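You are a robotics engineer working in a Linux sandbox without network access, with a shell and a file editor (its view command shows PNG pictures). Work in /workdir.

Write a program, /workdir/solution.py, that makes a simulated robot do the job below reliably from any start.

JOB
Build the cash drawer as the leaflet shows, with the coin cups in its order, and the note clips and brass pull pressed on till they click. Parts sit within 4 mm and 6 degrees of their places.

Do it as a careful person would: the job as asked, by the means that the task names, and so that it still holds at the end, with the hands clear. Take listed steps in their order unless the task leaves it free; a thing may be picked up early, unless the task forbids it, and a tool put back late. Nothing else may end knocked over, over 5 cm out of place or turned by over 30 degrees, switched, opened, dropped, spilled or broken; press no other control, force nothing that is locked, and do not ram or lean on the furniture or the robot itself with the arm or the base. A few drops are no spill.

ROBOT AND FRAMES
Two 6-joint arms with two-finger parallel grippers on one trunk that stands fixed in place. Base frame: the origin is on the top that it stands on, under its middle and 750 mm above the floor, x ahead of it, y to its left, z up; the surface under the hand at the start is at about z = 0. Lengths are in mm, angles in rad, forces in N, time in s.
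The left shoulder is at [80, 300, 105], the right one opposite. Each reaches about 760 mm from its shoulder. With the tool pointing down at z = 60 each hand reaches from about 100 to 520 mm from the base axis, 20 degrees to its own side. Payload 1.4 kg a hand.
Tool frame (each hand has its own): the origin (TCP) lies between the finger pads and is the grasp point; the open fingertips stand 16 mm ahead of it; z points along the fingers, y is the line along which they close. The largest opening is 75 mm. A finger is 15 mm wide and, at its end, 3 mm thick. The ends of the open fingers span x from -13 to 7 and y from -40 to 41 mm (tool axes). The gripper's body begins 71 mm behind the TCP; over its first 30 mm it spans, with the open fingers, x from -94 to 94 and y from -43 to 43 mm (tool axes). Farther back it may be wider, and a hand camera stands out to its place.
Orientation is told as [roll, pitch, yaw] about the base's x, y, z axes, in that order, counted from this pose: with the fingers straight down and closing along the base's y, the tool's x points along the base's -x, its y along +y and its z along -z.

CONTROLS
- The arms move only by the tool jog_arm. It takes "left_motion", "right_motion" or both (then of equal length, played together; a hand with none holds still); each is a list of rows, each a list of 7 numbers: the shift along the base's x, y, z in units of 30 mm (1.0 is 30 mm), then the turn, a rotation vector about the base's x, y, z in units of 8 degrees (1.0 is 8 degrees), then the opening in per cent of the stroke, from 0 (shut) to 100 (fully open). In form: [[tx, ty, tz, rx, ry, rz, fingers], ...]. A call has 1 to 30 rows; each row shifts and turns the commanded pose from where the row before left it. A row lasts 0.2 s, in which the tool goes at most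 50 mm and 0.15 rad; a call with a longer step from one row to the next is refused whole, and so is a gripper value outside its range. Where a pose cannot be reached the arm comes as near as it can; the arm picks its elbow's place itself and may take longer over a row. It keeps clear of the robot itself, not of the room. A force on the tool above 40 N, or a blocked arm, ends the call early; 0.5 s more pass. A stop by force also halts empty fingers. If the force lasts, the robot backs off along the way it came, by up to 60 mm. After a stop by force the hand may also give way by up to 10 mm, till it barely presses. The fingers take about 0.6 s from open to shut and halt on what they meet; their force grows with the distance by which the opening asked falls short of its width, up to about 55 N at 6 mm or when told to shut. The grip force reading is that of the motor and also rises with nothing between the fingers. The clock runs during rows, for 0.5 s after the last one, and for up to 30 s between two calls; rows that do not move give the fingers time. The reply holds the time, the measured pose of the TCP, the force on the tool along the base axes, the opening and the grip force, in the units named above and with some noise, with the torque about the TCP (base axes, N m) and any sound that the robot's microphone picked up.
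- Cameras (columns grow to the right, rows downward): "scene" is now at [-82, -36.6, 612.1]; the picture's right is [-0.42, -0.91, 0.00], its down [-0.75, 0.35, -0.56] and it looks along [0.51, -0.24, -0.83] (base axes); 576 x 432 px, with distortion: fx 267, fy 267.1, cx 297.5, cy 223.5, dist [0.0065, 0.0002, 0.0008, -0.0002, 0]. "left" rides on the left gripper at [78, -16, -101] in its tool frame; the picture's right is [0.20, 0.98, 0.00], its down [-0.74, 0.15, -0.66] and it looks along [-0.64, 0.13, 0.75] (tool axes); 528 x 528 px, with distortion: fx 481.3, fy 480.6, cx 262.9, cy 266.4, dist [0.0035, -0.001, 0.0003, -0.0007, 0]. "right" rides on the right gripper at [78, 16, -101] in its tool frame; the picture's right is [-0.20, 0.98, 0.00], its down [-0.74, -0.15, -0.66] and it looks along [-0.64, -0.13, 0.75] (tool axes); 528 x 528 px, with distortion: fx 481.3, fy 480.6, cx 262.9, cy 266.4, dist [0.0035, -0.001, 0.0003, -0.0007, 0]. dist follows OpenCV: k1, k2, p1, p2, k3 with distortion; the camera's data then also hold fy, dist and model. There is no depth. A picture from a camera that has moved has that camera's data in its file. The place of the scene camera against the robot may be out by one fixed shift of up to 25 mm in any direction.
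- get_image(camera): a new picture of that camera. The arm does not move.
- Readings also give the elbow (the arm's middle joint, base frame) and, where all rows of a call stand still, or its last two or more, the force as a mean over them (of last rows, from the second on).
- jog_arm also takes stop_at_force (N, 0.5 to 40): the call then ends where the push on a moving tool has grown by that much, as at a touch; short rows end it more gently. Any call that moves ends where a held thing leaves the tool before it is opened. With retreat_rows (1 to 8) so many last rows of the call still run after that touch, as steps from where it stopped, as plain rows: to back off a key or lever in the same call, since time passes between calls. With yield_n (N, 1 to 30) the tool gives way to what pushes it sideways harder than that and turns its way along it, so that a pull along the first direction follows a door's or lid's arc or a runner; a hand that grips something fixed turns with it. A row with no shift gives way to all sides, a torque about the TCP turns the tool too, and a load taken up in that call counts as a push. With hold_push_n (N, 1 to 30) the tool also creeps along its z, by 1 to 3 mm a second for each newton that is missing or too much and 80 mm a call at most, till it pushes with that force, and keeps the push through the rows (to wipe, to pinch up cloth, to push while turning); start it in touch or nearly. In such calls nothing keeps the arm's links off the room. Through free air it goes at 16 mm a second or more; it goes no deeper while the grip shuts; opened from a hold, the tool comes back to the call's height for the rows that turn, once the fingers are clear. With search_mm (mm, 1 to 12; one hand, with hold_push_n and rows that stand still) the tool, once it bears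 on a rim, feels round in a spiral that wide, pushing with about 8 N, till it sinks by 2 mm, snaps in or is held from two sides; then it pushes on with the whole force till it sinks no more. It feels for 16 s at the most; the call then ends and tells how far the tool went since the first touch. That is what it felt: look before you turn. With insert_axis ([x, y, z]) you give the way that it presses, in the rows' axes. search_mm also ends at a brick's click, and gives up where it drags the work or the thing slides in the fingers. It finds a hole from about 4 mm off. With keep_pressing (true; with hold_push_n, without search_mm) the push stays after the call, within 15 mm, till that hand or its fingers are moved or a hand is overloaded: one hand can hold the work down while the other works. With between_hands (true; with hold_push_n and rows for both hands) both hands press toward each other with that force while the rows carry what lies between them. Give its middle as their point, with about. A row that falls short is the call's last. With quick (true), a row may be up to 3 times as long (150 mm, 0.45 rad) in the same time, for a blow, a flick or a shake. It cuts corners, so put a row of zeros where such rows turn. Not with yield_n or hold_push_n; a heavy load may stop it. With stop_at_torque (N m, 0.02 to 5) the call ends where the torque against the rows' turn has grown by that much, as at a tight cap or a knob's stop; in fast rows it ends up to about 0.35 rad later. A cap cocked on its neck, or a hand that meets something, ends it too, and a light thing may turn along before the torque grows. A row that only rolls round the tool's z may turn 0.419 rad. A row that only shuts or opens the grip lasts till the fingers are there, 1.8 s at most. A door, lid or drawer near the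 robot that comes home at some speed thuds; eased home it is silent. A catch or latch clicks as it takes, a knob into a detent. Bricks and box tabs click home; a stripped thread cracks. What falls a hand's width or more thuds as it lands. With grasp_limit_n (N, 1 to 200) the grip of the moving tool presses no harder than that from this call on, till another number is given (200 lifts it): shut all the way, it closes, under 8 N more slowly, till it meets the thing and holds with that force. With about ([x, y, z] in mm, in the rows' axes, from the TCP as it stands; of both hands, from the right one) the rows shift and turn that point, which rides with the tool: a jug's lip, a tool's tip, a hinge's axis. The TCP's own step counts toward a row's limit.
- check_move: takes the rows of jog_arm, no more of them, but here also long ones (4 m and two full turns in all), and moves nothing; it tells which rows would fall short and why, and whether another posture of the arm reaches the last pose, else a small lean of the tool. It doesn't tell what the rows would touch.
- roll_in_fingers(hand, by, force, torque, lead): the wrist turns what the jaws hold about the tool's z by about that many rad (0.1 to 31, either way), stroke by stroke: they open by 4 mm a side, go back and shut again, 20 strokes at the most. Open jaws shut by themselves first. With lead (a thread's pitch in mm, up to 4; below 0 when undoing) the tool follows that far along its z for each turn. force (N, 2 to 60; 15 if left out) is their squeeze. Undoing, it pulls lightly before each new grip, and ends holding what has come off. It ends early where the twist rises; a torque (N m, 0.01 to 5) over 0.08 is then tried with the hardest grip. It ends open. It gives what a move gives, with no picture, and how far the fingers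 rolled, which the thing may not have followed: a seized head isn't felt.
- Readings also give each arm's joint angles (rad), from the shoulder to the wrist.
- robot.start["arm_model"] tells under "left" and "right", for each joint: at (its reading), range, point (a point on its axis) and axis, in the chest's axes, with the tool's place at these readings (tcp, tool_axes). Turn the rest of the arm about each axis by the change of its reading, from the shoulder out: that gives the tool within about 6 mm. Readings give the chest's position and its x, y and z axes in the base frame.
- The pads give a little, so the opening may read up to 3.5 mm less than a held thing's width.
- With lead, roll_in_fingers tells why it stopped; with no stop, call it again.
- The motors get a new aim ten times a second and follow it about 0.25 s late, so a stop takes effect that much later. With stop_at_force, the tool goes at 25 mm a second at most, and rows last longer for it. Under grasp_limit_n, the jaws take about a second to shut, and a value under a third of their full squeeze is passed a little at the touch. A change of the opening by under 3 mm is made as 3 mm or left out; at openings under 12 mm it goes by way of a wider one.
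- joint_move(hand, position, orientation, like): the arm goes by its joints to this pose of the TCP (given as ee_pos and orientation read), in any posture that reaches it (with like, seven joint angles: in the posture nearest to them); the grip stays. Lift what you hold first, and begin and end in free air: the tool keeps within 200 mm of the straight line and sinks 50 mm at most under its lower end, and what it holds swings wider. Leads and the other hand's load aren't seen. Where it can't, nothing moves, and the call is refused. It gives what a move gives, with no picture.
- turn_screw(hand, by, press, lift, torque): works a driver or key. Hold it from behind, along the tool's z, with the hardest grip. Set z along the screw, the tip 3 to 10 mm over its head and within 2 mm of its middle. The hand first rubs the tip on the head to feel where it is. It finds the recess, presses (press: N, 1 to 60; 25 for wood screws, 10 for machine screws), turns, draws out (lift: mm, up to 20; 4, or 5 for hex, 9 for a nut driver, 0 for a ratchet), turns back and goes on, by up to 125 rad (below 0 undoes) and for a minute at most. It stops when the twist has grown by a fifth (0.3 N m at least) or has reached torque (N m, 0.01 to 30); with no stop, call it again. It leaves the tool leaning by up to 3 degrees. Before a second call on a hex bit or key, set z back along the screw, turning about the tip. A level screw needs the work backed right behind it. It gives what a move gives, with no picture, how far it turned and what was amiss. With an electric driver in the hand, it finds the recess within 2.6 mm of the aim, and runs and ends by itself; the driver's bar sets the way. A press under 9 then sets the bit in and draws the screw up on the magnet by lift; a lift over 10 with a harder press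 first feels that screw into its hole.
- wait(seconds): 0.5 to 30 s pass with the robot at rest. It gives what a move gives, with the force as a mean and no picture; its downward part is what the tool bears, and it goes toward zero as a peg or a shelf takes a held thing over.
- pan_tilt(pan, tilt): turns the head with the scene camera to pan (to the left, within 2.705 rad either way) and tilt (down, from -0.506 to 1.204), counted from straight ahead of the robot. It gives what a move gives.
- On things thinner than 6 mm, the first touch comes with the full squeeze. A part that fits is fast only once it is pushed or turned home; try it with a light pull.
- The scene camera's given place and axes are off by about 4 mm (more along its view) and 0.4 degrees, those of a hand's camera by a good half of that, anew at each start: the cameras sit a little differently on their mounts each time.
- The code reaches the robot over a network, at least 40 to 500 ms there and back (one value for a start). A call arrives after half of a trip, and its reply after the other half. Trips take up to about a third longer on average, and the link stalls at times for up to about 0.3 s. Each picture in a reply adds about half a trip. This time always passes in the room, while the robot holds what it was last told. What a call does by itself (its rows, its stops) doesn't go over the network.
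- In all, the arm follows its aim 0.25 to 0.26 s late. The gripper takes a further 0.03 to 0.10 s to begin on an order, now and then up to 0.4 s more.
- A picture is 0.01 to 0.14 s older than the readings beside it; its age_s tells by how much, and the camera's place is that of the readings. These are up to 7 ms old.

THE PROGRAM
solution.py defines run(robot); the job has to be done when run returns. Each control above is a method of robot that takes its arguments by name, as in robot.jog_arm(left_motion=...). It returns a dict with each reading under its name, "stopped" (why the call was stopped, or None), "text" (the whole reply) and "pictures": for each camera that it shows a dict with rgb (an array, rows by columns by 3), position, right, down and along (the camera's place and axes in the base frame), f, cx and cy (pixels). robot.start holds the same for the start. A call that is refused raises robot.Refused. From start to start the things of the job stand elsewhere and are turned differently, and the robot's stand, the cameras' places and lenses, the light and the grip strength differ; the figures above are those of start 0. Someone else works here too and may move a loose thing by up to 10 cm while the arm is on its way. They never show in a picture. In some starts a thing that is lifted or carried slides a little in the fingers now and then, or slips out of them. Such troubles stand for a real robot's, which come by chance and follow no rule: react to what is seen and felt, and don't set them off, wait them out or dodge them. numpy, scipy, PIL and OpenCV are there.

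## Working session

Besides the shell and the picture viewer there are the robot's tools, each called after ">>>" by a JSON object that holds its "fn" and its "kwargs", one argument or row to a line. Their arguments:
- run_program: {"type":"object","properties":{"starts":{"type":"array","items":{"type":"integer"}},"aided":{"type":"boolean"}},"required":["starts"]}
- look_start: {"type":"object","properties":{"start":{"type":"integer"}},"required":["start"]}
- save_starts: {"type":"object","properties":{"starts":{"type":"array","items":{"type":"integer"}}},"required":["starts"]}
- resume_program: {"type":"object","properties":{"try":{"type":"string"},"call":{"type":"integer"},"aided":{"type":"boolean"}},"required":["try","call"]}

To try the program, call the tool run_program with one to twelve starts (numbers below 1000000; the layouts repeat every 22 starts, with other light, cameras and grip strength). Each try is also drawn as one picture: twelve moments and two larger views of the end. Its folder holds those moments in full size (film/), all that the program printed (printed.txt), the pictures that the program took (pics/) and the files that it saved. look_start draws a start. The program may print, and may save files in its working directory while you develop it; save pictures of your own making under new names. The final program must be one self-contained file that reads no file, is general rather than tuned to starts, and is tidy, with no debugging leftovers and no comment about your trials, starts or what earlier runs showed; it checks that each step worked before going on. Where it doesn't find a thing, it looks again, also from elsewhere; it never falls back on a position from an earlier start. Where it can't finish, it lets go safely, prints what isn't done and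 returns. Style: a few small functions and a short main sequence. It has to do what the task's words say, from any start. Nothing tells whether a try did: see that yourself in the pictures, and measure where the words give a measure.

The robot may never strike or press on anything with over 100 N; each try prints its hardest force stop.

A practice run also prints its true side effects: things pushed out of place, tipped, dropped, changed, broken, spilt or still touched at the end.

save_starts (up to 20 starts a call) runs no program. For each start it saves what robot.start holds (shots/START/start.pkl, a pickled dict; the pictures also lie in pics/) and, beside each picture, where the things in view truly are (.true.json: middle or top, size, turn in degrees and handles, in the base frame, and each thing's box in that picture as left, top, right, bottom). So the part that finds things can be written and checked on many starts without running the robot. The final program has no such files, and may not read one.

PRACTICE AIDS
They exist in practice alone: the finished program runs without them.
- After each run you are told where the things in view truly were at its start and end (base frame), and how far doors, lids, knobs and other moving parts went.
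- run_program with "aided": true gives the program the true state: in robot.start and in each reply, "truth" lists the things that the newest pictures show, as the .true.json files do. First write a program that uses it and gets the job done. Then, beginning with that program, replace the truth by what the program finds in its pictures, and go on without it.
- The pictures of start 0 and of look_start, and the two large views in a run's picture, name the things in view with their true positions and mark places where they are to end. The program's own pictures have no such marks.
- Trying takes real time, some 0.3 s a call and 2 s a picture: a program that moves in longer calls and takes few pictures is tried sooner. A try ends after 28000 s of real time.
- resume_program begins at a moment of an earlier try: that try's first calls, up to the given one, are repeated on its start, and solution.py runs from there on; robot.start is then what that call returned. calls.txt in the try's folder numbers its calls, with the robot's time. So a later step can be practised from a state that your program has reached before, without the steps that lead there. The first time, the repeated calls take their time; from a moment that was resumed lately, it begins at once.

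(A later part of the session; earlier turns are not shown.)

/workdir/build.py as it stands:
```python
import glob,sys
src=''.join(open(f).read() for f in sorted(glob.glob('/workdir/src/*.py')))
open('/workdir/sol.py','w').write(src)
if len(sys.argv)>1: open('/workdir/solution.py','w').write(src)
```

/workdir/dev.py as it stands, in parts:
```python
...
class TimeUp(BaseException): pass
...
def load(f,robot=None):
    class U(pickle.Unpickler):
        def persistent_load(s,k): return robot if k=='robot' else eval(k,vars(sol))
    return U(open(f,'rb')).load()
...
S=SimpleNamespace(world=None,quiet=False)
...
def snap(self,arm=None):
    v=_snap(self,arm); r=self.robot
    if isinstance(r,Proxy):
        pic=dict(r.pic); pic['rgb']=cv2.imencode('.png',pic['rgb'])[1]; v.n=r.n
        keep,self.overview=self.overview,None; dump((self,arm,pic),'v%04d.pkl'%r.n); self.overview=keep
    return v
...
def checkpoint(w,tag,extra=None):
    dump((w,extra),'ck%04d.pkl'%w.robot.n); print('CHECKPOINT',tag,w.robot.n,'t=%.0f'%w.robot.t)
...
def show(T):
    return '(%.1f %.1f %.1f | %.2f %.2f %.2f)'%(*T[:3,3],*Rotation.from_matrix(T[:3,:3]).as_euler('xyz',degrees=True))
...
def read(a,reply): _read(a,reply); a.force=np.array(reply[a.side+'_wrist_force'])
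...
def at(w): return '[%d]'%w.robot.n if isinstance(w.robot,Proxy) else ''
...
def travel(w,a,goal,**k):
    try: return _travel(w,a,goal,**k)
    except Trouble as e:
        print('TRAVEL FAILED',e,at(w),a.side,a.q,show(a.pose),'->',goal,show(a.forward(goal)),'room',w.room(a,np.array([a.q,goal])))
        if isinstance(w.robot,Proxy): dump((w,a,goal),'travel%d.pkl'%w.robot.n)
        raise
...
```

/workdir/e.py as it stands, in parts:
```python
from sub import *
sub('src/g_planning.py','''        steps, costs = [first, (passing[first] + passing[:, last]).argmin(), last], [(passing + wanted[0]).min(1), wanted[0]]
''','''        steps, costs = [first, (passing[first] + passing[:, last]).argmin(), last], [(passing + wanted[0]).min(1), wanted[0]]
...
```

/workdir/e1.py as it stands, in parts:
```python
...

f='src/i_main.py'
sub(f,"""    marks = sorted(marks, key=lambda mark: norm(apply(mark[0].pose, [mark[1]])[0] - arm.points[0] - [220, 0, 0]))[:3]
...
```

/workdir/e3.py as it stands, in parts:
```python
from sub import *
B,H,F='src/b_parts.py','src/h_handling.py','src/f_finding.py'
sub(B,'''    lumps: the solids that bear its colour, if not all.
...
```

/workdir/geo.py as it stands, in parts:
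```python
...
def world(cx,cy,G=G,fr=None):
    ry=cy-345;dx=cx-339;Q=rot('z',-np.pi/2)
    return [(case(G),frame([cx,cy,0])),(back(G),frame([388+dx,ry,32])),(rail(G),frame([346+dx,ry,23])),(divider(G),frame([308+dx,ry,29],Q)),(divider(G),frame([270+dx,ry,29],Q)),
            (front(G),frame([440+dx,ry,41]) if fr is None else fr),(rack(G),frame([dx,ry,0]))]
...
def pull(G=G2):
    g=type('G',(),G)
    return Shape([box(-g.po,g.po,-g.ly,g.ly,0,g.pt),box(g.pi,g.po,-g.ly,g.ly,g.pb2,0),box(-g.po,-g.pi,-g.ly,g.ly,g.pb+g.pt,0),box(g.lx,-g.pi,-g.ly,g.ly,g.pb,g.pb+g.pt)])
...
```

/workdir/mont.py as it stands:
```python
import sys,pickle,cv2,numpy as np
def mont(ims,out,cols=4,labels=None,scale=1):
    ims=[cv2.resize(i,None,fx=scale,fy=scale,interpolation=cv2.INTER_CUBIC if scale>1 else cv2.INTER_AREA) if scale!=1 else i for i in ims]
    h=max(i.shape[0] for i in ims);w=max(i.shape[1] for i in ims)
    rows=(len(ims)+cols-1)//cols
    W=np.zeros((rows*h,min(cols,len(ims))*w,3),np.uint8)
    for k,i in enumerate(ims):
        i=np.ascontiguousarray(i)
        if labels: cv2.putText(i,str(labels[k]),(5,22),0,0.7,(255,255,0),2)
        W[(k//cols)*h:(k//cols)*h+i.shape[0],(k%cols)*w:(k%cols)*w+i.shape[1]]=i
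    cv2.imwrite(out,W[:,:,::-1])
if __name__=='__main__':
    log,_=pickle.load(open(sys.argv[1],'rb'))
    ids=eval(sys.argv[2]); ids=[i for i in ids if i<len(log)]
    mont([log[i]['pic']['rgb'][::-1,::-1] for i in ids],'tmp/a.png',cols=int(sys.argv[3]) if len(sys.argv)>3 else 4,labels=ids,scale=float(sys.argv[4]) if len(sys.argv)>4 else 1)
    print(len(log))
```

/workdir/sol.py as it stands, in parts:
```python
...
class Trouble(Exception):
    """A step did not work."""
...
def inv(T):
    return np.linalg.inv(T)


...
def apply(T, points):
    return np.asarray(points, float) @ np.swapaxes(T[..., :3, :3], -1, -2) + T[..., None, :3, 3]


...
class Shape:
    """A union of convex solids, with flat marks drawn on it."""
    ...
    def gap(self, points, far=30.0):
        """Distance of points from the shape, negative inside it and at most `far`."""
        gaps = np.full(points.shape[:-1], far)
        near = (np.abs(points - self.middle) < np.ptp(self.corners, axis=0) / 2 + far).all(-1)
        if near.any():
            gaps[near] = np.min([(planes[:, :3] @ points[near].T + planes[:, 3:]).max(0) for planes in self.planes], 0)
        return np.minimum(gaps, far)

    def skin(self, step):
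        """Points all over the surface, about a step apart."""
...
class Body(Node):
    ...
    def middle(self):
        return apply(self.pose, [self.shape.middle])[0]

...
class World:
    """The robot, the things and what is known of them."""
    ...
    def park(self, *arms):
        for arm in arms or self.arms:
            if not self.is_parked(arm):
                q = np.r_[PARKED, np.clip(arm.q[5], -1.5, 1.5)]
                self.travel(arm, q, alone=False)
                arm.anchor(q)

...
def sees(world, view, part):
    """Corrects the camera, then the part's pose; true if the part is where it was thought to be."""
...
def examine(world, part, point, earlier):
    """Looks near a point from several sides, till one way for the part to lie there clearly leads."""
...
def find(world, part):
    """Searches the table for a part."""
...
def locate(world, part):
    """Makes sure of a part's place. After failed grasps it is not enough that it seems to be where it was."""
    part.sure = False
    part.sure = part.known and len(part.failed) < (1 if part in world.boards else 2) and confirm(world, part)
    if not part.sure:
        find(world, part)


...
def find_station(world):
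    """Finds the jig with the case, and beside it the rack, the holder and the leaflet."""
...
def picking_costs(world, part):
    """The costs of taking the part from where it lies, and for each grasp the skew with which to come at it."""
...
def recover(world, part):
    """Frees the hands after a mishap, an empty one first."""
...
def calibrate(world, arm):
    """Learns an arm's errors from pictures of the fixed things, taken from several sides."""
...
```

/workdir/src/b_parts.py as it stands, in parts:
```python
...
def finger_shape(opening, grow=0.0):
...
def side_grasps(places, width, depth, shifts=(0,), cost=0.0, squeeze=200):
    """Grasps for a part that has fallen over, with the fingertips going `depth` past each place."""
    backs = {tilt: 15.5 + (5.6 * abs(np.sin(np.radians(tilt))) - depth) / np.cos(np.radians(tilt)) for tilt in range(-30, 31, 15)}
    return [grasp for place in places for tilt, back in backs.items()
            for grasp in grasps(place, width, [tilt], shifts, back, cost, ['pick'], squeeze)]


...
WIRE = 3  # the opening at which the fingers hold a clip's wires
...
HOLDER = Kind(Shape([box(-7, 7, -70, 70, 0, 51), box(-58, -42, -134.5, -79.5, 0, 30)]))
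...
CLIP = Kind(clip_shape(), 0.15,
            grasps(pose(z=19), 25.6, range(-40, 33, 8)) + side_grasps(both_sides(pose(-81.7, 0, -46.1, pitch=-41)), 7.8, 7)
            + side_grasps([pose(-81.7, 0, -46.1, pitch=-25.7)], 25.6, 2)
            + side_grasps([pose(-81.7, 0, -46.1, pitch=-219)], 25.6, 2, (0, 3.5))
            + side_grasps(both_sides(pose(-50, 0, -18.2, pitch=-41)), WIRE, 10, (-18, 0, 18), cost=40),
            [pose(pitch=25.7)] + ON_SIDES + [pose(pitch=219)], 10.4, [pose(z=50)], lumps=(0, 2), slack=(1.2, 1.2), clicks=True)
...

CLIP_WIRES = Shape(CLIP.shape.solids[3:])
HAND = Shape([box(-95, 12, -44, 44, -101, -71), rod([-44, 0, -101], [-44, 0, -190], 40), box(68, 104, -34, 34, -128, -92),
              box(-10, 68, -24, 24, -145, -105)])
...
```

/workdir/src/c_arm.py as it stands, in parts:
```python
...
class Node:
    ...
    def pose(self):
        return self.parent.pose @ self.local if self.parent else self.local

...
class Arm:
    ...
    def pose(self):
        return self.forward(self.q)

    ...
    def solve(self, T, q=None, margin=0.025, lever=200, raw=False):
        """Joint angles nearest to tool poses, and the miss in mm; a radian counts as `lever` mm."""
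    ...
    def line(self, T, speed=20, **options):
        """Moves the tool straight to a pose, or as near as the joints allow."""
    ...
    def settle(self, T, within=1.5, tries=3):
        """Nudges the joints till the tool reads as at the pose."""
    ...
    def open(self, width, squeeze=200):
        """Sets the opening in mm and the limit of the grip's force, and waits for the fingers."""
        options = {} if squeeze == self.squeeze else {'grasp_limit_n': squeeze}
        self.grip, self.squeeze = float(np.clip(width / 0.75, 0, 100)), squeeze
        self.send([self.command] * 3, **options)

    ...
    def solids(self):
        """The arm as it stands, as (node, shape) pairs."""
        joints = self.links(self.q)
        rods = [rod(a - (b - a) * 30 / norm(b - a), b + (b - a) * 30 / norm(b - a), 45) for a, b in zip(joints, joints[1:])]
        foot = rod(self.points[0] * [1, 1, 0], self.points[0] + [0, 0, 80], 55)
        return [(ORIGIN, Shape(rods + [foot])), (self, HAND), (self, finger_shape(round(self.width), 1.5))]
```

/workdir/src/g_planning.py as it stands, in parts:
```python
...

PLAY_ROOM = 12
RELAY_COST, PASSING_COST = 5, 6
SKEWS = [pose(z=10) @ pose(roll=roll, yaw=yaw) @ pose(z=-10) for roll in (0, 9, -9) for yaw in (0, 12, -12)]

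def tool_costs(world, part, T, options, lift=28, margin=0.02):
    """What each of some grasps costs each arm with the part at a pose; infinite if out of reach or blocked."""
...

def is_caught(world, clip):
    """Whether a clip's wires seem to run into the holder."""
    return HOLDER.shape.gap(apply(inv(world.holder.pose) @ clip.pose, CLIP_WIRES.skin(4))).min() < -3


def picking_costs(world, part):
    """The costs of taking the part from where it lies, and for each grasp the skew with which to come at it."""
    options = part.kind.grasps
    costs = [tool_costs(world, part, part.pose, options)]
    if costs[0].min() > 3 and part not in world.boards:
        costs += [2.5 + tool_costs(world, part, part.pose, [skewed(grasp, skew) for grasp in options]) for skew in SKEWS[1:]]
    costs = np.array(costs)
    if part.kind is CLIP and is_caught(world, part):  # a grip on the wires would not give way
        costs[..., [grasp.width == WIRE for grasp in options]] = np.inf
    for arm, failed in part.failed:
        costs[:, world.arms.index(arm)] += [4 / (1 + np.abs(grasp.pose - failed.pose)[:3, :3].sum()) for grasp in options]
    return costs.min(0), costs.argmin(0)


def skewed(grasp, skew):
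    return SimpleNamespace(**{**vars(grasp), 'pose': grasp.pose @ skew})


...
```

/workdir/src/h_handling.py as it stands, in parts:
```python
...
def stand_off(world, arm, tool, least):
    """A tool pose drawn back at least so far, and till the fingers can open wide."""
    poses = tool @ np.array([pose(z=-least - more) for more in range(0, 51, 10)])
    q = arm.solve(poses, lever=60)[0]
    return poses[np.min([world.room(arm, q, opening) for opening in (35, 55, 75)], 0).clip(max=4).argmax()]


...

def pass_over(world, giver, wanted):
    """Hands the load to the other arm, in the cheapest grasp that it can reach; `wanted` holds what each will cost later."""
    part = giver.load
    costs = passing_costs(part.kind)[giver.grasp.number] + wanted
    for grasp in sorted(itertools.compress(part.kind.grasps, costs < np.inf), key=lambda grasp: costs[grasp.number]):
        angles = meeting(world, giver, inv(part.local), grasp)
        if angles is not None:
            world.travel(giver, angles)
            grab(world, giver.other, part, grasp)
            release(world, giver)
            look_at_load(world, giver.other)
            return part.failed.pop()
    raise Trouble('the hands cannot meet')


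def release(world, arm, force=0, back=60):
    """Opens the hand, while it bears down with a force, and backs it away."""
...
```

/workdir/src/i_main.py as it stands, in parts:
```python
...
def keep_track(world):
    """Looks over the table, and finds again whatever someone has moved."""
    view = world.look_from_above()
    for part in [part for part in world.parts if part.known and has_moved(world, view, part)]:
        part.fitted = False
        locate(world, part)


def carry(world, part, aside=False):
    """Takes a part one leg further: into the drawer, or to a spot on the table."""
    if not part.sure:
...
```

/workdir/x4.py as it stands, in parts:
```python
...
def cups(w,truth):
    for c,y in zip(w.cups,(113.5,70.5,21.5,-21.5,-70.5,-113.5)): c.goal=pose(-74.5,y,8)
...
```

```bash
cd /workdir; ls runs/064_start464/v0{82,83,84,85,86,87,88,89,90,91,92,93}*.pkl | xargs -n1 basename | tr '\n' ' '; cat > z1.py <<'E'
import sys,dev,pickle,cv2,numpy as np
from mont import mont
run=sys.argv[1]; ns=[int(a) for a in sys.argv[2:]]; ims=[]
for n in ns:
    w,arm,pic=dev.load('runs/%s/v%04d.pkl'%(run,n)); im=cv2.imdecode(pic['rgb'],1)
    ims.append(im[::-1,::-1] if im.shape[0]==im.shape[1] else im)
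mont(ims,'tmp/a.png',cols=3,labels=ns)
E
python z1.py 064_start464 831 833 850 860 892 918
```

```text
v0824.pkl v0828.pkl v0831.pkl v0833.pkl v0844.pkl v0846.pkl v0848.pkl v0850.pkl v0855.pkl v0858.pkl v0860.pkl v0874.pkl v0876.pkl v0878.pkl v0880.pkl v0882.pkl v0887.pkl v0890.pkl v0892.pkl v0907.pkl v0909.pkl v0913.pkl v0916.pkl v0918.pkl v0932.pkl v0934.pkl v0936.pkl v0938.pkl ls: cannot access 'runs/064_start464/v092*.pkl': No such file or directory
```

View /workdir/tmp/a.png

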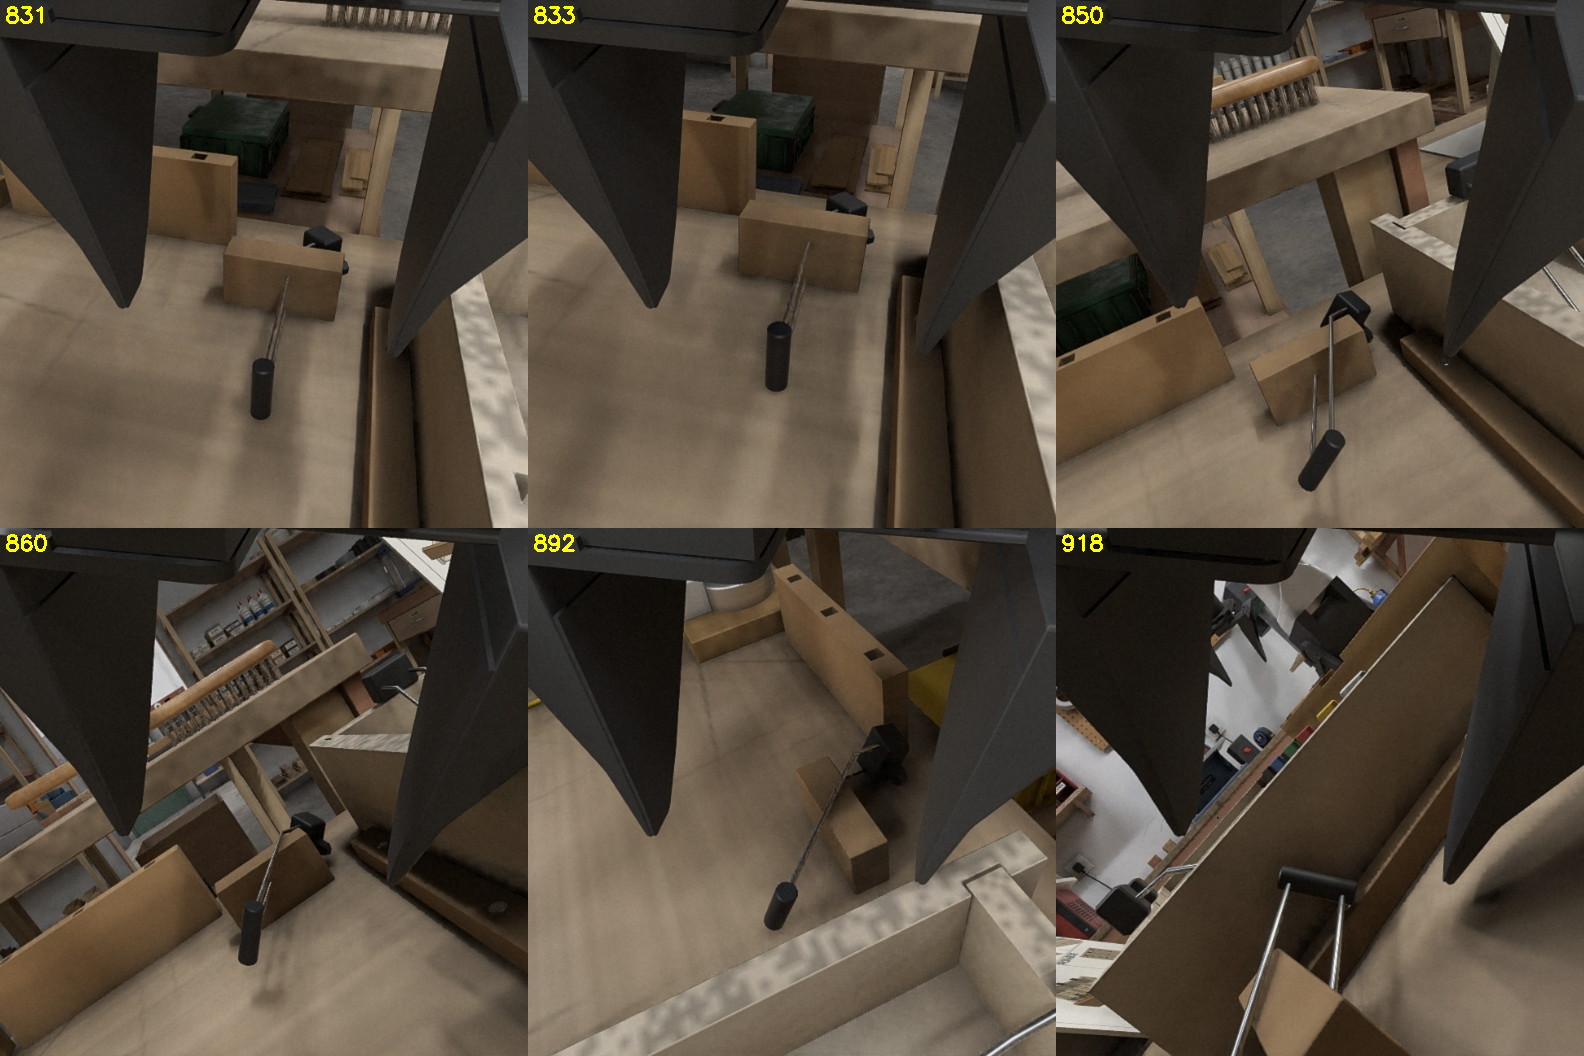

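```bash
cd /workdir; cat src/e_world.py
```

```text
# ---------------------------------------------------------------- the workplace

CUP_COLOURS = 'red', 'green', 'blue', 'yellow', 'black', 'white'
CUP_ROW = 113.5, 70.5, 21.5, -21.5, -70.5, -113.5
PARKED = np.array([-1.75, 0.0, 1.55, 1.1, 1.57])


def self_gap(gap):
    """What a gap between a hand and the robot's body is worth: the robot may refuse the last 17 mm."""
    return np.maximum(gap - 17, gap / 4)


class Body(Node):
    """A thing on the table. `known`: it has a place; `sure`: that place can guide a camera."""

    def __init__(self, kalman, name, kind, colour, goal):
        super().__init__(kalman)
        self.name, self.kind, self.shape, self.colour, self.goal = name, kind, kind.shape, colour, goal
        self.known = self.sure = self.clicked = self.fitted = False
        self.failed, self.patience = [], 26

    @property
    def middle(self):
        return apply(self.pose, [self.shape.middle])[0]

    def lay(self, T, sigma, parent=None):
        """Puts the body at a pose in the world, with doubts along the world's axes."""
        upright = inv(T) @ pose(*apply(T, [self.shape.middle])[0])
        self.known, self.sure = True, False
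        return self.put(inv(parent.pose) @ T if parent else T, spread(sigma, upright), parent)


class World:
    """The robot, the things and what is known of them."""

    def __init__(self, robot):
        self.robot, self.kalman, self.random = robot, Filter(), np.random.default_rng(0)
        self.arms = left, right = [Arm(robot, side, self.kalman) for side in ('left', 'right')]
        left.other, right.other = right, left
        mast = Node(self.kalman).put(np.eye(4), spread([12, 12, 12, 0, 0, 0]))
        self.head = Node(self.kalman).put(np.eye(4), spread([3, 3, 5, 0.3, 0.3, 0.3]), mast)
        self.bodies, self.planned, self.overview, self.table_colours = [], [], None, {}
        self.jig, self.case, self.leaflet = self.add('jig', JIG), self.add('case', CASE), self.add('leaflet', LEAFLET)
        self.rack, self.holder = self.add('rack', RACK), self.add('clip holder', HOLDER)
        self.boards = [self.add('back board', BACK, goal=pose(93, 0, 34)), self.add('cross rail', RAIL, goal=pose(-42.5, 0, 25)),
                       *(self.add('divider', DIVIDER, goal=pose(-6.5, y, 31)) for y in (46, -46)),
                       self.add('oak front', FRONT, goal=pose(-112.7, 0, 41))]
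        self.cups = [self.add(f'{name} cup', CUP, name, pose(-74.5, y, 8)) for name, y in zip(CUP_COLOURS, CUP_ROW)]
        self.clips = [self.add('note clip', CLIP, 'black', pose(93, y, 60)) for y in (0, 92, -92)]
        self.pull = self.add('brass pull', PULL, 'brass', pose(-112.7, 0, 71))
        self.parts = self.boards + self.cups + self.clips + [self.pull]

    def add(self, name, kind, colour='wood', goal=None):
        self.bodies.append(Body(self.kalman, name, kind, colour, goal))
        return self.bodies[-1]

    def things(self, *but):
        """All that stands in the room besides the arms, as (node, shape) pairs."""
        around = [(self.jig, BENCHES)] * self.jig.known + self.planned
        return [(body, body.shape) for body in self.bodies if body.known and body not in but] + around + [(ORIGIN, STAND)]

    # ---- seeing

    def snap(self, arm=None):
        """A picture from a hand or from the head, with the robot masked out."""
        name = arm.side if arm else 'scene'
        picture = self.robot.get_image(camera=name)['pictures'][name]
        if arm:
            robot = [(arm, finger_shape(round(arm.width), 1.5))] + arm.other.solids()
        else:
            self.head.base = picture_pose(picture)
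            robot = self.arms[0].solids() + self.arms[1].solids()
        robot.append((ORIGIN, STAND))
        view = View(picture, arm.camera if arm else self.head, [(body, body.shape) for body in self.bodies] + robot)
        for node, shape in robot:
            view.paint(view.open, shape, node.pose, 0)
        view.open = cv2.erode(view.open, np.ones((7, 7)), borderValue=0)
        for holder in self.arms:
            if holder.load:
                load = view.paint(np.zeros_like(view.open), holder.load.shape, holder.load.pose, 1)
                view.open[4:-4, 4:-4] |= cv2.dilate(load, np.ones((15, 15)))[4:-4, 4:-4]
        return view

    def orient(self, view, *but):
        """Corrects the camera by the things whose places are sure; true if the picture bore that out."""
        marks = [body for body in self.bodies if body.sure and body not in but and not isinstance(body.parent, Arm)]
        share, weight = overall(fit(view, marks))
        return weight > 20 and share >= 0.4

    # ---- keeping clear

    def room(self, arm, q, opening=None, but=()):
        """The least gap between the room and the arm with its load, for each set of joint angles.

        If the other arm is among the things left out, it is taken to be parked.
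        """
        groups = [finger_shape(round(min(75, arm.width if opening is None else opening))).skin(7), HAND.skin(16)]
        if arm.load and arm.load not in but:
            groups.append(apply(arm.load.local, arm.load.shape.skin(9)))
        points = apply(arm.forward(q), np.vstack(groups))
        shoulder, elbow, *_ = joints = arm.links(q).swapaxes(0, 1)
        upper = (elbow - shoulder)[:, None]
        along = np.clip(((points - shoulder[:, None]) * upper).sum(-1) / (upper ** 2).sum(-1), -0.4, 1)
        gaps = np.minimum(points[..., 2], self_gap(norm(points - shoulder[:, None] - along[..., None] * upper) - 52)).min(1)
        bones = np.concatenate([np.linspace(a, b, 6, axis=1) for a, b in zip(joints[1:], joints[2:])], axis=1)
        for node, shape in self.things(arm.load, *but) + ([(ORIGIN, arm.other.column)] if arm.other in but else arm.other.solids()):
            T, far = inv(node.pose), 47.0 if node is ORIGIN else 30.0
            near = norm(points.mean(1) - apply(node.pose, [shape.middle])) < shape.radius + 330
            gap = shape.gap(apply(T, bones), far + 45).min(1) - 45
            gap[near] = np.minimum(gap[near], shape.gap(apply(T, points[near]), far).min(1))
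            gaps = np.minimum(gaps, self_gap(gap) if node is ORIGIN else gap)
        return gaps

    def is_clear(self, arm, way):
        """Whether a way keeps its distance from everything, as far as its ends allow."""
        counts = np.ceil(norm(np.diff(way, axis=0)) / 0.06).astype(int)
        path = np.vstack([way[:1]] + [np.linspace(a, b, n + 1)[1:] for a, b, n in zip(way, way[1:], counts)])
        gone = np.r_[0, np.cumsum(norm(np.diff(path, axis=0)))]
        ends = self.room(arm, path[[0, -1]])
        due = np.minimum(ends - 2, ends * 0.6 - 1)[:, None] + np.maximum(0, np.array([gone, gone[-1] - gone]) - 0.5) * 25
        due = np.minimum(18, due.min(0))
        return all((self.room(arm, path[k::3]) >= due[k::3]).all() for k in range(min(3, len(path))))

    def ways(self, arm, goal):
        """Ways to joint angles that pass over all loose things, from the straightest to ever wider ones."""
        ends = np.array([arm.q, goal])
        tools = arm.forward(ends)
        lowest = apply(tools, np.r_[[[0, 0, 16]], apply(arm.load.local, arm.load.shape.corners) if arm.load else np.zeros((0, 3))])
        least = tools[:, 2, 3] + np.maximum(0, 76 - lowest[..., 2].min(1)) * (norm(tools[0, :2, 3] - tools[1, :2, 3]) > 25)
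        raised = np.tile(tools, (6, 1, 1, 1))
        raised[..., 2, 3] = np.maximum(least, least.max() + np.array([[-1000], [0], [25], [55], [90], [130]]))
        raised = arm.solve(raised, ends, lever=30)[0]
        for up, over in raised if arm.load in self.boards else []:
            arc = np.linspace(up, over, 7)
            line = arm.forward(arc)
            line[:, :3, 3] = np.linspace(line[0, :3, 3], line[-1, :3, 3], len(line))
            yield np.vstack([arm.q, arm.solve(line, arc, lever=30)[0], goal])
        for up, over in raised:
            yield np.array([arm.q, up, over, goal])
        for k in range(150):
            up, over = raised[self.random.integers(len(raised))]
            via = (up + over) / 2 + self.random.normal(size=6) * [0.5, 0.7, 0.7, 0.7, 0.3, 0.8] * (0.3 + k / 100)
            yield np.array([arm.q, up, np.clip(via, *(arm.limits + [0.05, -0.05]).T), over, goal])

    def travel(self, arm, goal, alone=True):
        """Moves an arm to joint angles without touching anything, after the other arm has made way."""
        if alone and not arm.other.load:
            self.park(arm.other)
        for way in self.ways(arm, goal):
            if self.is_clear(arm, way):
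                return arm.follow(way[1:], 36 if arm.load else 44, free=True)
        raise Trouble(f'no free way for the {arm.side} arm')

    def is_parked(self, arm):
        return norm(arm.q[:3] - PARKED[:3]) < 0.2

    def park(self, *arms):
        for arm in arms or self.arms:
            if not self.is_parked(arm):
                q = np.r_[PARKED, np.clip(arm.q[5], -1.5, 1.5)]
                self.travel(arm, q, alone=False)
                arm.anchor(q)

    def look_from_above(self, pan=0.0):
        """Takes the arms out of the way and a picture with the head."""
        self.park()
        self.robot.pan_tilt(pan=pan, tilt=0.95)
        self.overview = self.snap()
        if self.jig.sure:
            self.orient(self.overview)
        return self.overview

    def viewpoints(self, arm, point, distance, but, room):
        """Joint angles from which a hand's camera sees a point, and what it costs to go there."""
        sight = np.array([78 - 0.48 * distance, 0, 0.88 * distance - 101])
        tools = np.array([pose(*point, yaw=yaw) @ pose(roll=roll, pitch=pitch) @ TOOL_DOWN @ pose(*-sight)
                          for yaw in range(0, 360, 20) for pitch in (-30, -15, 0, 15) for roll in (-20, 0, 20)])
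        q, miss = arm.solve(tools)
        q, tools = q[miss < 6], tools[miss < 6]
        if not len(q):
            return q, np.zeros(0)
        lines = np.linspace(apply(tools, [arm.mount[:3, 3]])[:, 0], point, 20, axis=1)[:, :-1]
        seen = np.min([shape.gap(apply(inv(node.pose), lines)).min(1) for node, shape in self.things(*but)], 0)
        good = (self.room(arm, q, 75, but=[arm.other]) > room) & (tools[:, 2, 3] > 92)
        return q[good], (norm((q - arm.q) * [1, 1, 1, 1, 1, 0.5]) + np.maximum(0, 15 - seen) / 6)[good]

    def look(self, arms, point, distance=210, but=(), avoid=(), room=18, facing=np.zeros(3)):
        """Takes a picture of a point with the hand that comes to it best: away from viewpoints to avoid, and along a line to face."""
        options = []
        for arm in arms:
            for factor in 1, 1.25, 1.6:
                q, cost = self.viewpoints(arm, point, distance * factor, but, room)
                eyes = apply(arm.forward(q), [arm.mount[:3, 3]])[:, 0]
                cost += sum(np.maximum(0, 6 - norm(eyes - eye) / 25) for eye in avoid) + 4 * (factor - 1)
                cost -= 16 * np.abs((eyes - point) @ facing) / norm(eyes - point)
                options += [(c, arm, angles) for c, angles in zip(cost + self.is_parked(arm), q)]
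        if not options:
            raise Trouble('no hand can see the place')
        _, arm, q = min(options, key=lambda option: option[0])
        self.travel(arm, q)
        if arm.grip < 100:
            arm.open(75)
        return self.snap(arm)
```

```bash
cd /workdir; for d in runs/056_start* runs/057_start*; do echo "== $d $(grep -h '^CLIP' $d/log.txt | cut -d' ' -f2)"; grep -h "^F0\|  AT\|  STOP" $d/log.txt | sed 's/the left arm was stopped: stopped //; s/(left hand): the force on the tool passed its limit//' | cut -c1-130; done; ls runs/057_start376/s*.jpg runs/057_start310/s*.jpg runs/057_start354/s*.jpg runs/056_start*/s*.jpg
```

```text
== runs/056_start266 roll,pull,6,200
F0 [-1.5  2.   4.6] (303.3 36.0 22.3 | -179.76 0.06 -179.18) width 6.7
  AT [46] want (-9, 0, 0) rel [-1.89 -1.66  0.96] F [ 7.  -3.2  1.7] 6.7
  AT [47] want (-9, 0, 40) rel [12.25 -6.75 25.72] F [ 0.   0.  -3.5] 0.0
  STOP in row 5  at 99 N (the readings are from afte
  AT [48] want (-9, 0, 40) rel [-4.36 -1.41 51.03] F [ 0.9  0.4 -3.3] 0.0
== runs/056_start288 roll,side,3,200
F0 [0.4 0.1 0.2] (301.0 36.4 22.6 | -179.71 -0.07 -179.44) width 6.6
  AT [54] want (0, 0, 1.5) rel [-0.36 -0.32  2.82] F [-3.1  2.2 -2.4] 6.6
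  AT [55] want (0, -32, 1.5) rel [ -2.89 -20.69   6.4 ] F [ 2.5 -1.9  2.6] 6.8
  STOP in row 15  at 40 N (the readings are from aft
  AT [56] want (0, -32, 1.5) rel [ -0.51 -23.72   1.77] F [-4.8  8.5  1.4] 6.8
  AT [57] want (0, -32, 40) rel [ -2.34 -24.65  32.08] F [-1.   2.6 -3.1] 6.8
== runs/056_start310 roll,up,2,200
F0 [-0.9  0.   3.6] (301.8 35.8 22.5 | -179.41 0.18 -179.62) width 6.6
  AT [49] want (0, 0, 40) rel [ 1.17  1.11 18.58] F [ 1.8  0.  -0.7] 0.0
  STOP in row 12 (left hand): the held thing left the tool; the commanded pose is now the measured one
  AT [50] want (0, 0, 40) rel [ 0.01  0.52 38.43] F [ 0.7  0.8 -3.8] 0.0
== runs/056_start332 head,up,6,200
== runs/056_start354 roll,pull,6,200
F0 [-5.   5.7 -0.1] (298.2 36.3 21.1 | 180.00 -0.39 -179.77) width 6.5
  AT [51] want (-9, 0, 0) rel [-1.34 -1.54  0.93] F [ 7.  -3.4  1.7] 6.5
  AT [52] want (-9, 0, 40) rel [-6.97 -1.37 18.74] F [-0.2 -0.5 -0.9] 0.0
  STOP in row 6 (left hand): the held thing left the tool; the commanded pose is now the measured one
  AT [53] want (-9, 0, 40) rel [-8.96  1.65 38.2 ] F [ 0.3 -0.6 -2.6] 0.0
== runs/056_start376 roll,side,3,200
F0 [ 1.2 -0.7  4. ] (296.7 36.7 20.9 | 179.98 -0.38 -179.61) width 6.6
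  AT [46] want (0, 0, 1.5) rel [0.7  0.2  1.89] F [-2.1  2.2 -0.8] 6.6
  AT [47] want (0, -32, 1.5) rel [19.61 -7.36  8.26] F [-0.9  0.5 -0.5] 6.4
  STOP in row 4 (left hand): the held thing left the tool; the commanded pose is now the measured one
  AT [48] want (0, -32, 1.5) rel [  3.78 -32.78   4.66] F [-1.3  4.1  1. ] 2.9
== runs/056_start398 roll,up,2,200
F0 [-2.7  1.5  3.6] (297.4 37.4 22.5 | -179.83 0.04 179.93) width 6.8
  AT [50] want (0, 0, 40) rel [ 9.   -4.46 29.24] F [0.1 1.1 1.7] 0.0
  STOP in row 11 (left hand): the held thing left the tool; the commanded pose is now the measured one
  AT [51] want (0, 0, 40) rel [ 0.55 -0.   42.22] F [-5.3  5.7 -1.8] 0.0
== runs/056_start420 head,up,6,200
== runs/057_start266 roll,pside,3,35
F0 [ 1.4 -0.8  3.5] (302.9 35.6 20.6 | 179.92 0.01 -179.38) width 6.7
  AT [53] want (-10, 0, 0) rel [-1.97 -1.08  0.79] F [ 7.7 -3.   0.6] 6.7
  AT [55] want (-10, -12, 0) rel [ -2.75 -11.95   1.25] F [-2.9  7.2  0.1] 6.7
  AT [57] want (-10, -24, 0) rel [ -2.46 -22.05   1.18] F [-0.7  5.  -0.6] 6.7
  AT [59] want (-10, -34, 0) rel [ -6.05 -24.1   -1.19] F [ 2.  -0.5  0.5] 8.4
  STOP in row 5  at 40 N (the readings are from afte
  AT [60] want (-10, -34, 0) rel [-13.32 -32.07  -0.99] F [-0.3 -0.1  0.4] 0.3
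  STOP in row 6 (left hand): the held thing left the tool; the commanded pose is now the measured one
  AT [61] want (-10, -34, 0) rel [ -8.82 -35.57   2.34] F [-1.4  0.5 -0.2] 0.3
== runs/057_start288 roll,pside,3,35
F0 [-0.2  0.1  3.4] (296.6 37.3 20.2 | -179.89 -0.44 -179.89) width 6.8
  AT [51] want (-10, 0, 0) rel [-2.32 -1.77  0.62] F [ 7.3 -2.9  0.7] 6.8
  AT [53] want (-10, -12, 0) rel [ -3.18 -11.81   0.49] F [-1.5  7.  -2.4] 6.8
  AT [55] want (-10, -24, 0) rel [ -5.24 -23.97   2.78] F [-2.   5.5  0.9] 6.8
  AT [57] want (-10, -34, 0) rel [  0.4  -31.14   2.75] F [ 4.6 -3.3  4.3] 6.8
  STOP in row 1  at 209 N (the readings are from aft
  AT [58] want (-10, -34, 0) rel [ -7.1  -33.07   2.28] F [-1.9  5.3  0.8] 6.8
  AT [60] want (-5, -34, 40) rel [ -5.69 -32.05  33.78] F [-3.3  3.4 -2.1] 6.8
== runs/057_start310 roll,pleft,3,35
F0 [-0.3 -0.5  4.2] (301.6 36.3 20.8 | 179.97 -0.26 -179.30) width 6.7
  AT [48] want (-10, 0, 0) rel [-2.1  -1.4   0.84] F [ 7.2 -4.   1.3] 6.7
  AT [50] want (-10, 15, 0) rel [-1.42  5.47  0.9 ] F [ 5.4 -6.4  0.2] 6.7
  AT [52] want (-10, 30, 0) rel [-1.41 23.76  0.7 ] F [ 4.6 -5.8  0.6] 6.7
  AT [54] want (-10, 45, 0) rel [-35.07  43.58   2.3 ] F [ -3.2  -0.9 -10.7] 0.0
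  STOP in row 9  at 40 N (the readings are from afte
  AT [55] want (-10, 45, 0) rel [11.18 33.81  0.28] F [ 3.3 -3.8  0.7] 0.0
== runs/057_start332 roll,pside,3,35
F0 [-0.7 -0.2  3.1] (301.8 36.3 20.7 | -179.93 -0.14 -179.16) width 6.8
  AT [46] want (-10, 0, 0) rel [-1.48 -1.82  1.  ] F [ 7.5 -3.6  1.3] 6.8
  AT [48] want (-10, -12, 0) rel [ -2.33 -11.04   0.79] F [-2.7  5.9 -1.5] 6.7
  AT [50] want (-10, -24, 0) rel [ -2.12 -21.94   0.86] F [-2.2  5.9 -0.1] 6.7
  AT [52] want (-10, -34, 0) rel [ -6.93 -24.32  -3.16] F [-1.2  0.5 -0.4] 5.3
  STOP in row 10  at 40 N (the readings are from aft
  AT [53] want (-10, -34, 0) rel [-29.97 -23.94  -3.  ] F [-3.4  2.1  0.1] 0.0
  STOP in row 6  at 40 N (the readings are from afte
  AT [54] want (-10, -34, 0) rel [  4.76 -36.59   1.11] F [-3.1  3.4  0.1] 0.0
== runs/057_start354 roll,pside,3,35
F0 [ 1.7 -0.7  4.6] (300.2 34.8 21.8 | -179.89 0.21 -179.49) width 6.8
  AT [46] want (-10, 0, 0) rel [-1.59 -1.38  0.94] F [ 6.7 -2.3  2.2] 6.8
  AT [48] want (-10, -12, 0) rel [ -2.13 -11.11   1.92] F [-1.5  5.6 -0.4] 6.8
  AT [50] want (-10, -24, 0) rel [ -2.11 -22.72   1.76] F [-1.9  7.2 -1. ] 6.8
  AT [52] want (-10, -34, 0) rel [ -6.52 -23.04  -2.53] F [ 2.9 -4.4 -0.7] 6.8
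  STOP in row 3  at 40 N (the readings are from afte
  AT [53] want (-10, -34, 0) rel [ -9.97 -27.78   2.38] F [-3.9  6.9 -2. ] 6.8
  AT [55] want (-5, -34, 40) rel [ -5.32 -30.98  40.68] F [-3.5  4.  -2.9] 6.8
== runs/057_start376 roll,pleft,3,35
F0 [ 1.4 -1.   4.6] (297.4 35.9 21.0 | -179.97 -0.57 -178.98) width 6.7
  AT [45] want (-10, 0, 0) rel [-1.99 -1.06  1.07] F [ 7.1 -2.9  2.3] 6.7
  AT [47] want (-10, 15, 0) rel [-0.98  5.58  0.82] F [ 5.4 -5.3  1.1] 6.7
  AT [49] want (-10, 30, 0) rel [-1.45 25.06  0.86] F [ 3.8 -3.6  0.2] 6.7
  AT [51] want (-10, 45, 0) rel [-12.22  42.7    1.56] F [ 3.5 -4.2  0.7] 6.4
  AT [53] want (-5, 45, 40) rel [-6.82 46.32 38.35] F [-0.6 -1.  -3.8] 6.4
runs/057_start310/s49.jpg
runs/057_start310/s51.jpg
runs/057_start310/s53.jpg
runs/057_start354/s47.jpg
runs/057_start354/s49.jpg
runs/057_start354/s51.jpg
runs/057_start354/s54.jpg
runs/057_start354/s56.jpg
runs/057_start376/s46.jpg
runs/057_start376/s48.jpg
runs/057_start376/s50.jpg
runs/057_start376/s52.jpg
runs/057_start376/s54.jpgls: cannot access 'runs/056_start*/s*.jpg': No such file or directory
```

```bash
cd /workdir; python - <<'E'
import cv2
from mont import mont
fs=['354/s47','354/s49','354/s51','354/s54','376/s46','376/s48','376/s50','376/s52']
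mont([cv2.imread('runs/057_start%s.jpg'%f)[130:480,90:440,::-1] for f in fs],'tmp/a.png',cols=4,labels=fs)
E
```

```text
(no output)
```

View /workdir/tmp/a.png

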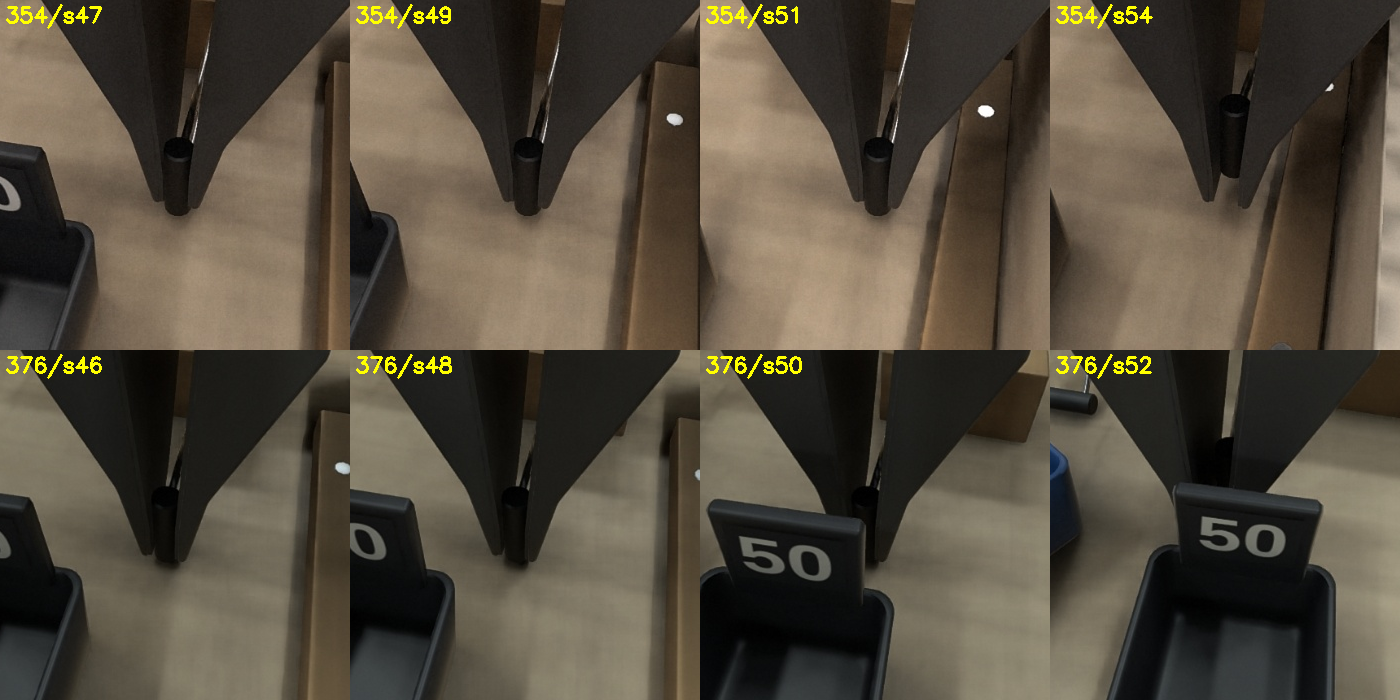

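```bash
cd /workdir; python - <<'E'
p='src/b_parts.py'; s=open(p).read()
s=s.replace("CLIP_WIRES = Shape(CLIP.shape.solids[3:])\n","CLIP_WIRES, BLOCK = Shape(CLIP.shape.solids[3:]), Shape(HOLDER.shape.solids[1:])\n")
open(p,'w').write(s)
p='src/g_planning.py'; s=open(p).read()
s=s.replace('''def is_caught(world, clip):
    """Whether a clip's wires seem to run into the holder."""
    return HOLDER.shape.gap(apply(inv(world.holder.pose) @ clip.pose, CLIP_WIRES.skin(4))).min() < -3
''','''def is_caught(world, part):
    """Whether the part is a clip whose wires run into the holder's block. Such a clip must not be pulled at."""
    return part.kind is CLIP and BLOCK.gap(apply(inv(world.holder.pose) @ part.pose, CLIP_WIRES.skin(2))).min() < -2
''')
s=s.replace('''    costs = np.array(costs)
    if part.kind is CLIP and is_caught(world, part):  # a grip on the wires would not give way
        costs[..., [grasp.width == WIRE for grasp in options]] = np.inf
''','''    costs = np.array(costs) + (np.inf if is_caught(world, part) else 0)
''')
s=s.replace('''def skewed(grasp, skew):''','''def stroke(world, clip):
    """The arm, and the first and last tool pose, for a push with shut fingers on a caught clip's wires, along the block and past its end."""
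    points = apply(inv(world.holder.pose) @ clip.pose, CLIP_WIRES.skin(2)) - BLOCK.middle * [1, 1, 0]
    side, options = np.sign(points[:, 0].mean()), []
    for x in side * np.array([17, 21, 26, 32]):
        for y in np.sort(points[np.abs(points[:, 0] - x) < 10, 1])[:1]:
            options += side_grasps([pose(x, y - 16, yaw=yaw) for yaw in (0, 90)], -PLAY_ROOM, -PUSH_HEIGHT, cost=abs(x) / 2)
    if options:
        block, ends = world.holder.pose @ pose(*BLOCK.middle[:2]), []
        for option in options:
            ends.append(skewed(option, inv(option.pose) @ pose(y=np.ptp(BLOCK.corners[:, 1]) / 2 + 8 - option.pose[1, 3]) @ option.pose))
        costs = np.maximum(tool_costs(world, clip, block, options), tool_costs(world, clip, block, ends))
        side, k = np.unravel_index(costs.argmin(), costs.shape)
        if costs[side, k] < np.inf:
            return world.arms[side], block @ options[k].pose, block @ ends[k].pose
    raise Trouble('it is caught in the block')


def skewed(grasp, skew):''')
s=s.replace("PLAY_ROOM = 12\n","PLAY_ROOM = 12\nPUSH_HEIGHT = 3\n")
open(p,'w').write(s)
p='src/h_handling.py'; s=open(p).read()
s=s.replace('''def pass_over(''','''def slide_off(world, clip):
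    """Pushes a caught clip off the block from behind, so that it can spring away from the hand."""
    arm, first, last = stroke(world, clip)
    world.travel(arm, arm.solve(stand_off(world, arm, first, 45), lever=60)[0])
    if not sees(world, world.snap(arm), clip):
        raise Trouble('it is not where it was')
    arm.open(0, 20)
    arm.line(first, 8, free=True)
    arm.settle(first)
    clip.sure = False
    arm.line(last, 2)
    release(world, arm)


def pass_over(''')
open(p,'w').write(s)
p='src/i_main.py'; s=open(p).read()
s=s.replace('''        locate(world, part)
    try:
        leg = next_leg''','''        locate(world, part)
    if is_caught(world, part):
        return slide_off(world, part)
    try:
        leg = next_leg''')
open(p,'w').write(s)
E
python build.py; cat > z2.py <<'E'
import dev,sol,numpy as np
from dev import *
w,_=dev.load('runs/064_start464/ck0824.pkl'); S.world=w
clip=[c for c in w.clips if not c.fitted][0]; H=inv(w.holder.pose)
print(show(H@clip.pose),is_caught(w,clip),[is_caught(w,c) for c in w.clips])
arm,a,b=sol.stroke(w,clip); print(arm.side,show(H@a),show(H@b))
f=finger_shape(0)
print('gap to clip at start',f.gap(apply(inv(a)@clip.pose,clip.shape.skin(2))).min(),'block',BLOCK.gap(apply(H@a,f.skin(2))).min(), 'tip',apply(H@a,[[0,0,15.5]]))
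for n in 837,867,900,925:
    w,_=dev.load('runs/064_start464/tr%04d.pkl'%n)
for n in 860,892,918:
    w,arm,pic=dev.load('runs/064_start464/v%04d.pkl'%n); clip=[c for c in w.clips if not c.fitted][0]; H=inv(w.holder.pose)
    print(n,show(H@clip.pose),BLOCK.gap(apply(H@clip.pose,CLIP_WIRES.skin(2))).min())
    try: arm,a,b=sol.stroke(w,clip); print('  ',arm.side,show(H@a),show(H@b),f.gap(apply(inv(a)@clip.pose,clip.shape.skin(2))).min())
    except Trouble as e: print('  ',e)
E
python z2.py
```

```text
(-26.0 -129.6 12.9 | -90.17 0.17 -40.56) True [np.False_, np.False_, np.True_]
left (-67.0 -122.1 19.4 | 180.00 15.00 90.00) (-67.0 -71.5 19.4 | 180.00 15.00 90.00)
gap to clip at start 3.729117858986272 block 1.8742471706310369 tip [[ -67.   -126.13    4.45]]
860 (-32.9 -138.9 12.5 | -58.73 25.03 -57.70) -7.641268546072773
   left (-67.0 -129.6 19.4 | 180.00 15.00 90.00) (-67.0 -71.5 19.4 | 180.00 15.00 90.00) 1.5933279406251981
892 (-13.7 -89.2 13.5 | -77.52 18.53 4.88) -7.989823516904416
   left (-67.0 -136.7 19.2 | 180.00 30.00 90.00) (-67.0 -71.5 19.2 | 180.00 30.00 90.00) -3.8846591218886215
918 (-15.0 -91.6 13.5 | -68.85 19.80 16.38) -7.910316900981556
   it is caught in the block
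```

```bash
cd /workdir; cat > push_hook.py <<'E'
START=int(os.getcwd().split('start')[1].split('_')[0]); V=START//22
VAR=open('/workdir/variants.txt').read().split(); VAR=VAR[V%len(VAR)]
def ready(world):
    for arm in world.arms: arm.line(pose(-60,0,110)@arm.pose,30,free=True)
    find_station(world)
    calibrate(world,world.arms[0]); world.park(); both=world.arms
    world.pull.known=False
    clip=world.clips[2]; clip.known=False
    for c in world.clips[:2]: c.sure=True
    _look=World.look
    World.look=lambda w,arms,*a,**k:_look(w,both[:1],*a,**k)
    for c in world.cups[4],world.cups[2]: find(world,c)
    assert examine(world,clip,apply(world.holder.pose,[[-70,-118,15]])[0],[]); clip.sure=True
    checkpoint(world,'before push')
    exec(VAR,vars(sol))
    for k in range(3):
        H=inv(world.holder.pose); print('CLIP',VAR,show(H@clip.pose),'gap %.1f'%BLOCK.gap(apply(H@clip.pose,CLIP_WIRES.skin(2))).min(),at(world))
        if not is_caught(world,clip): break
        arm,a,b=sol.stroke(world,clip); print('STROKE',arm.side,show(H@a),show(H@b))
        _line=Arm.line
        def line(s,T,speed=20,**o):
            try: _line(s,T,speed,**o)
            finally: print('  AT',at(world),'want',(H@T)[:3,3],'is',show(H@s.pose),'F',s.force)
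            if speed==2: v=world.snap(s); cv2.imwrite('s%d.jpg'%v.n,v.rgb[::-1,::-1,::-1])
        Arm.line=line
        try: sol.slide_off(world,clip)
        except Trouble as e: print('TROUBLE',e); recover(world,clip)
        Arm.line=_line
        locate(world,clip)
    c=picking_costs(world,clip)[0]; print('RESULT',VAR,'caught' if is_caught(world,clip) else 'free','pick cost',c.min(1),c.argmin(1))
    raise TimeUp()
sol.get_ready=ready
E
cp push_hook.py hook.py; echo "PUSH_HEIGHT=3 PUSH_HEIGHT=10" > variants.txt; python -c "import dev"
```

```text
(no output)
```

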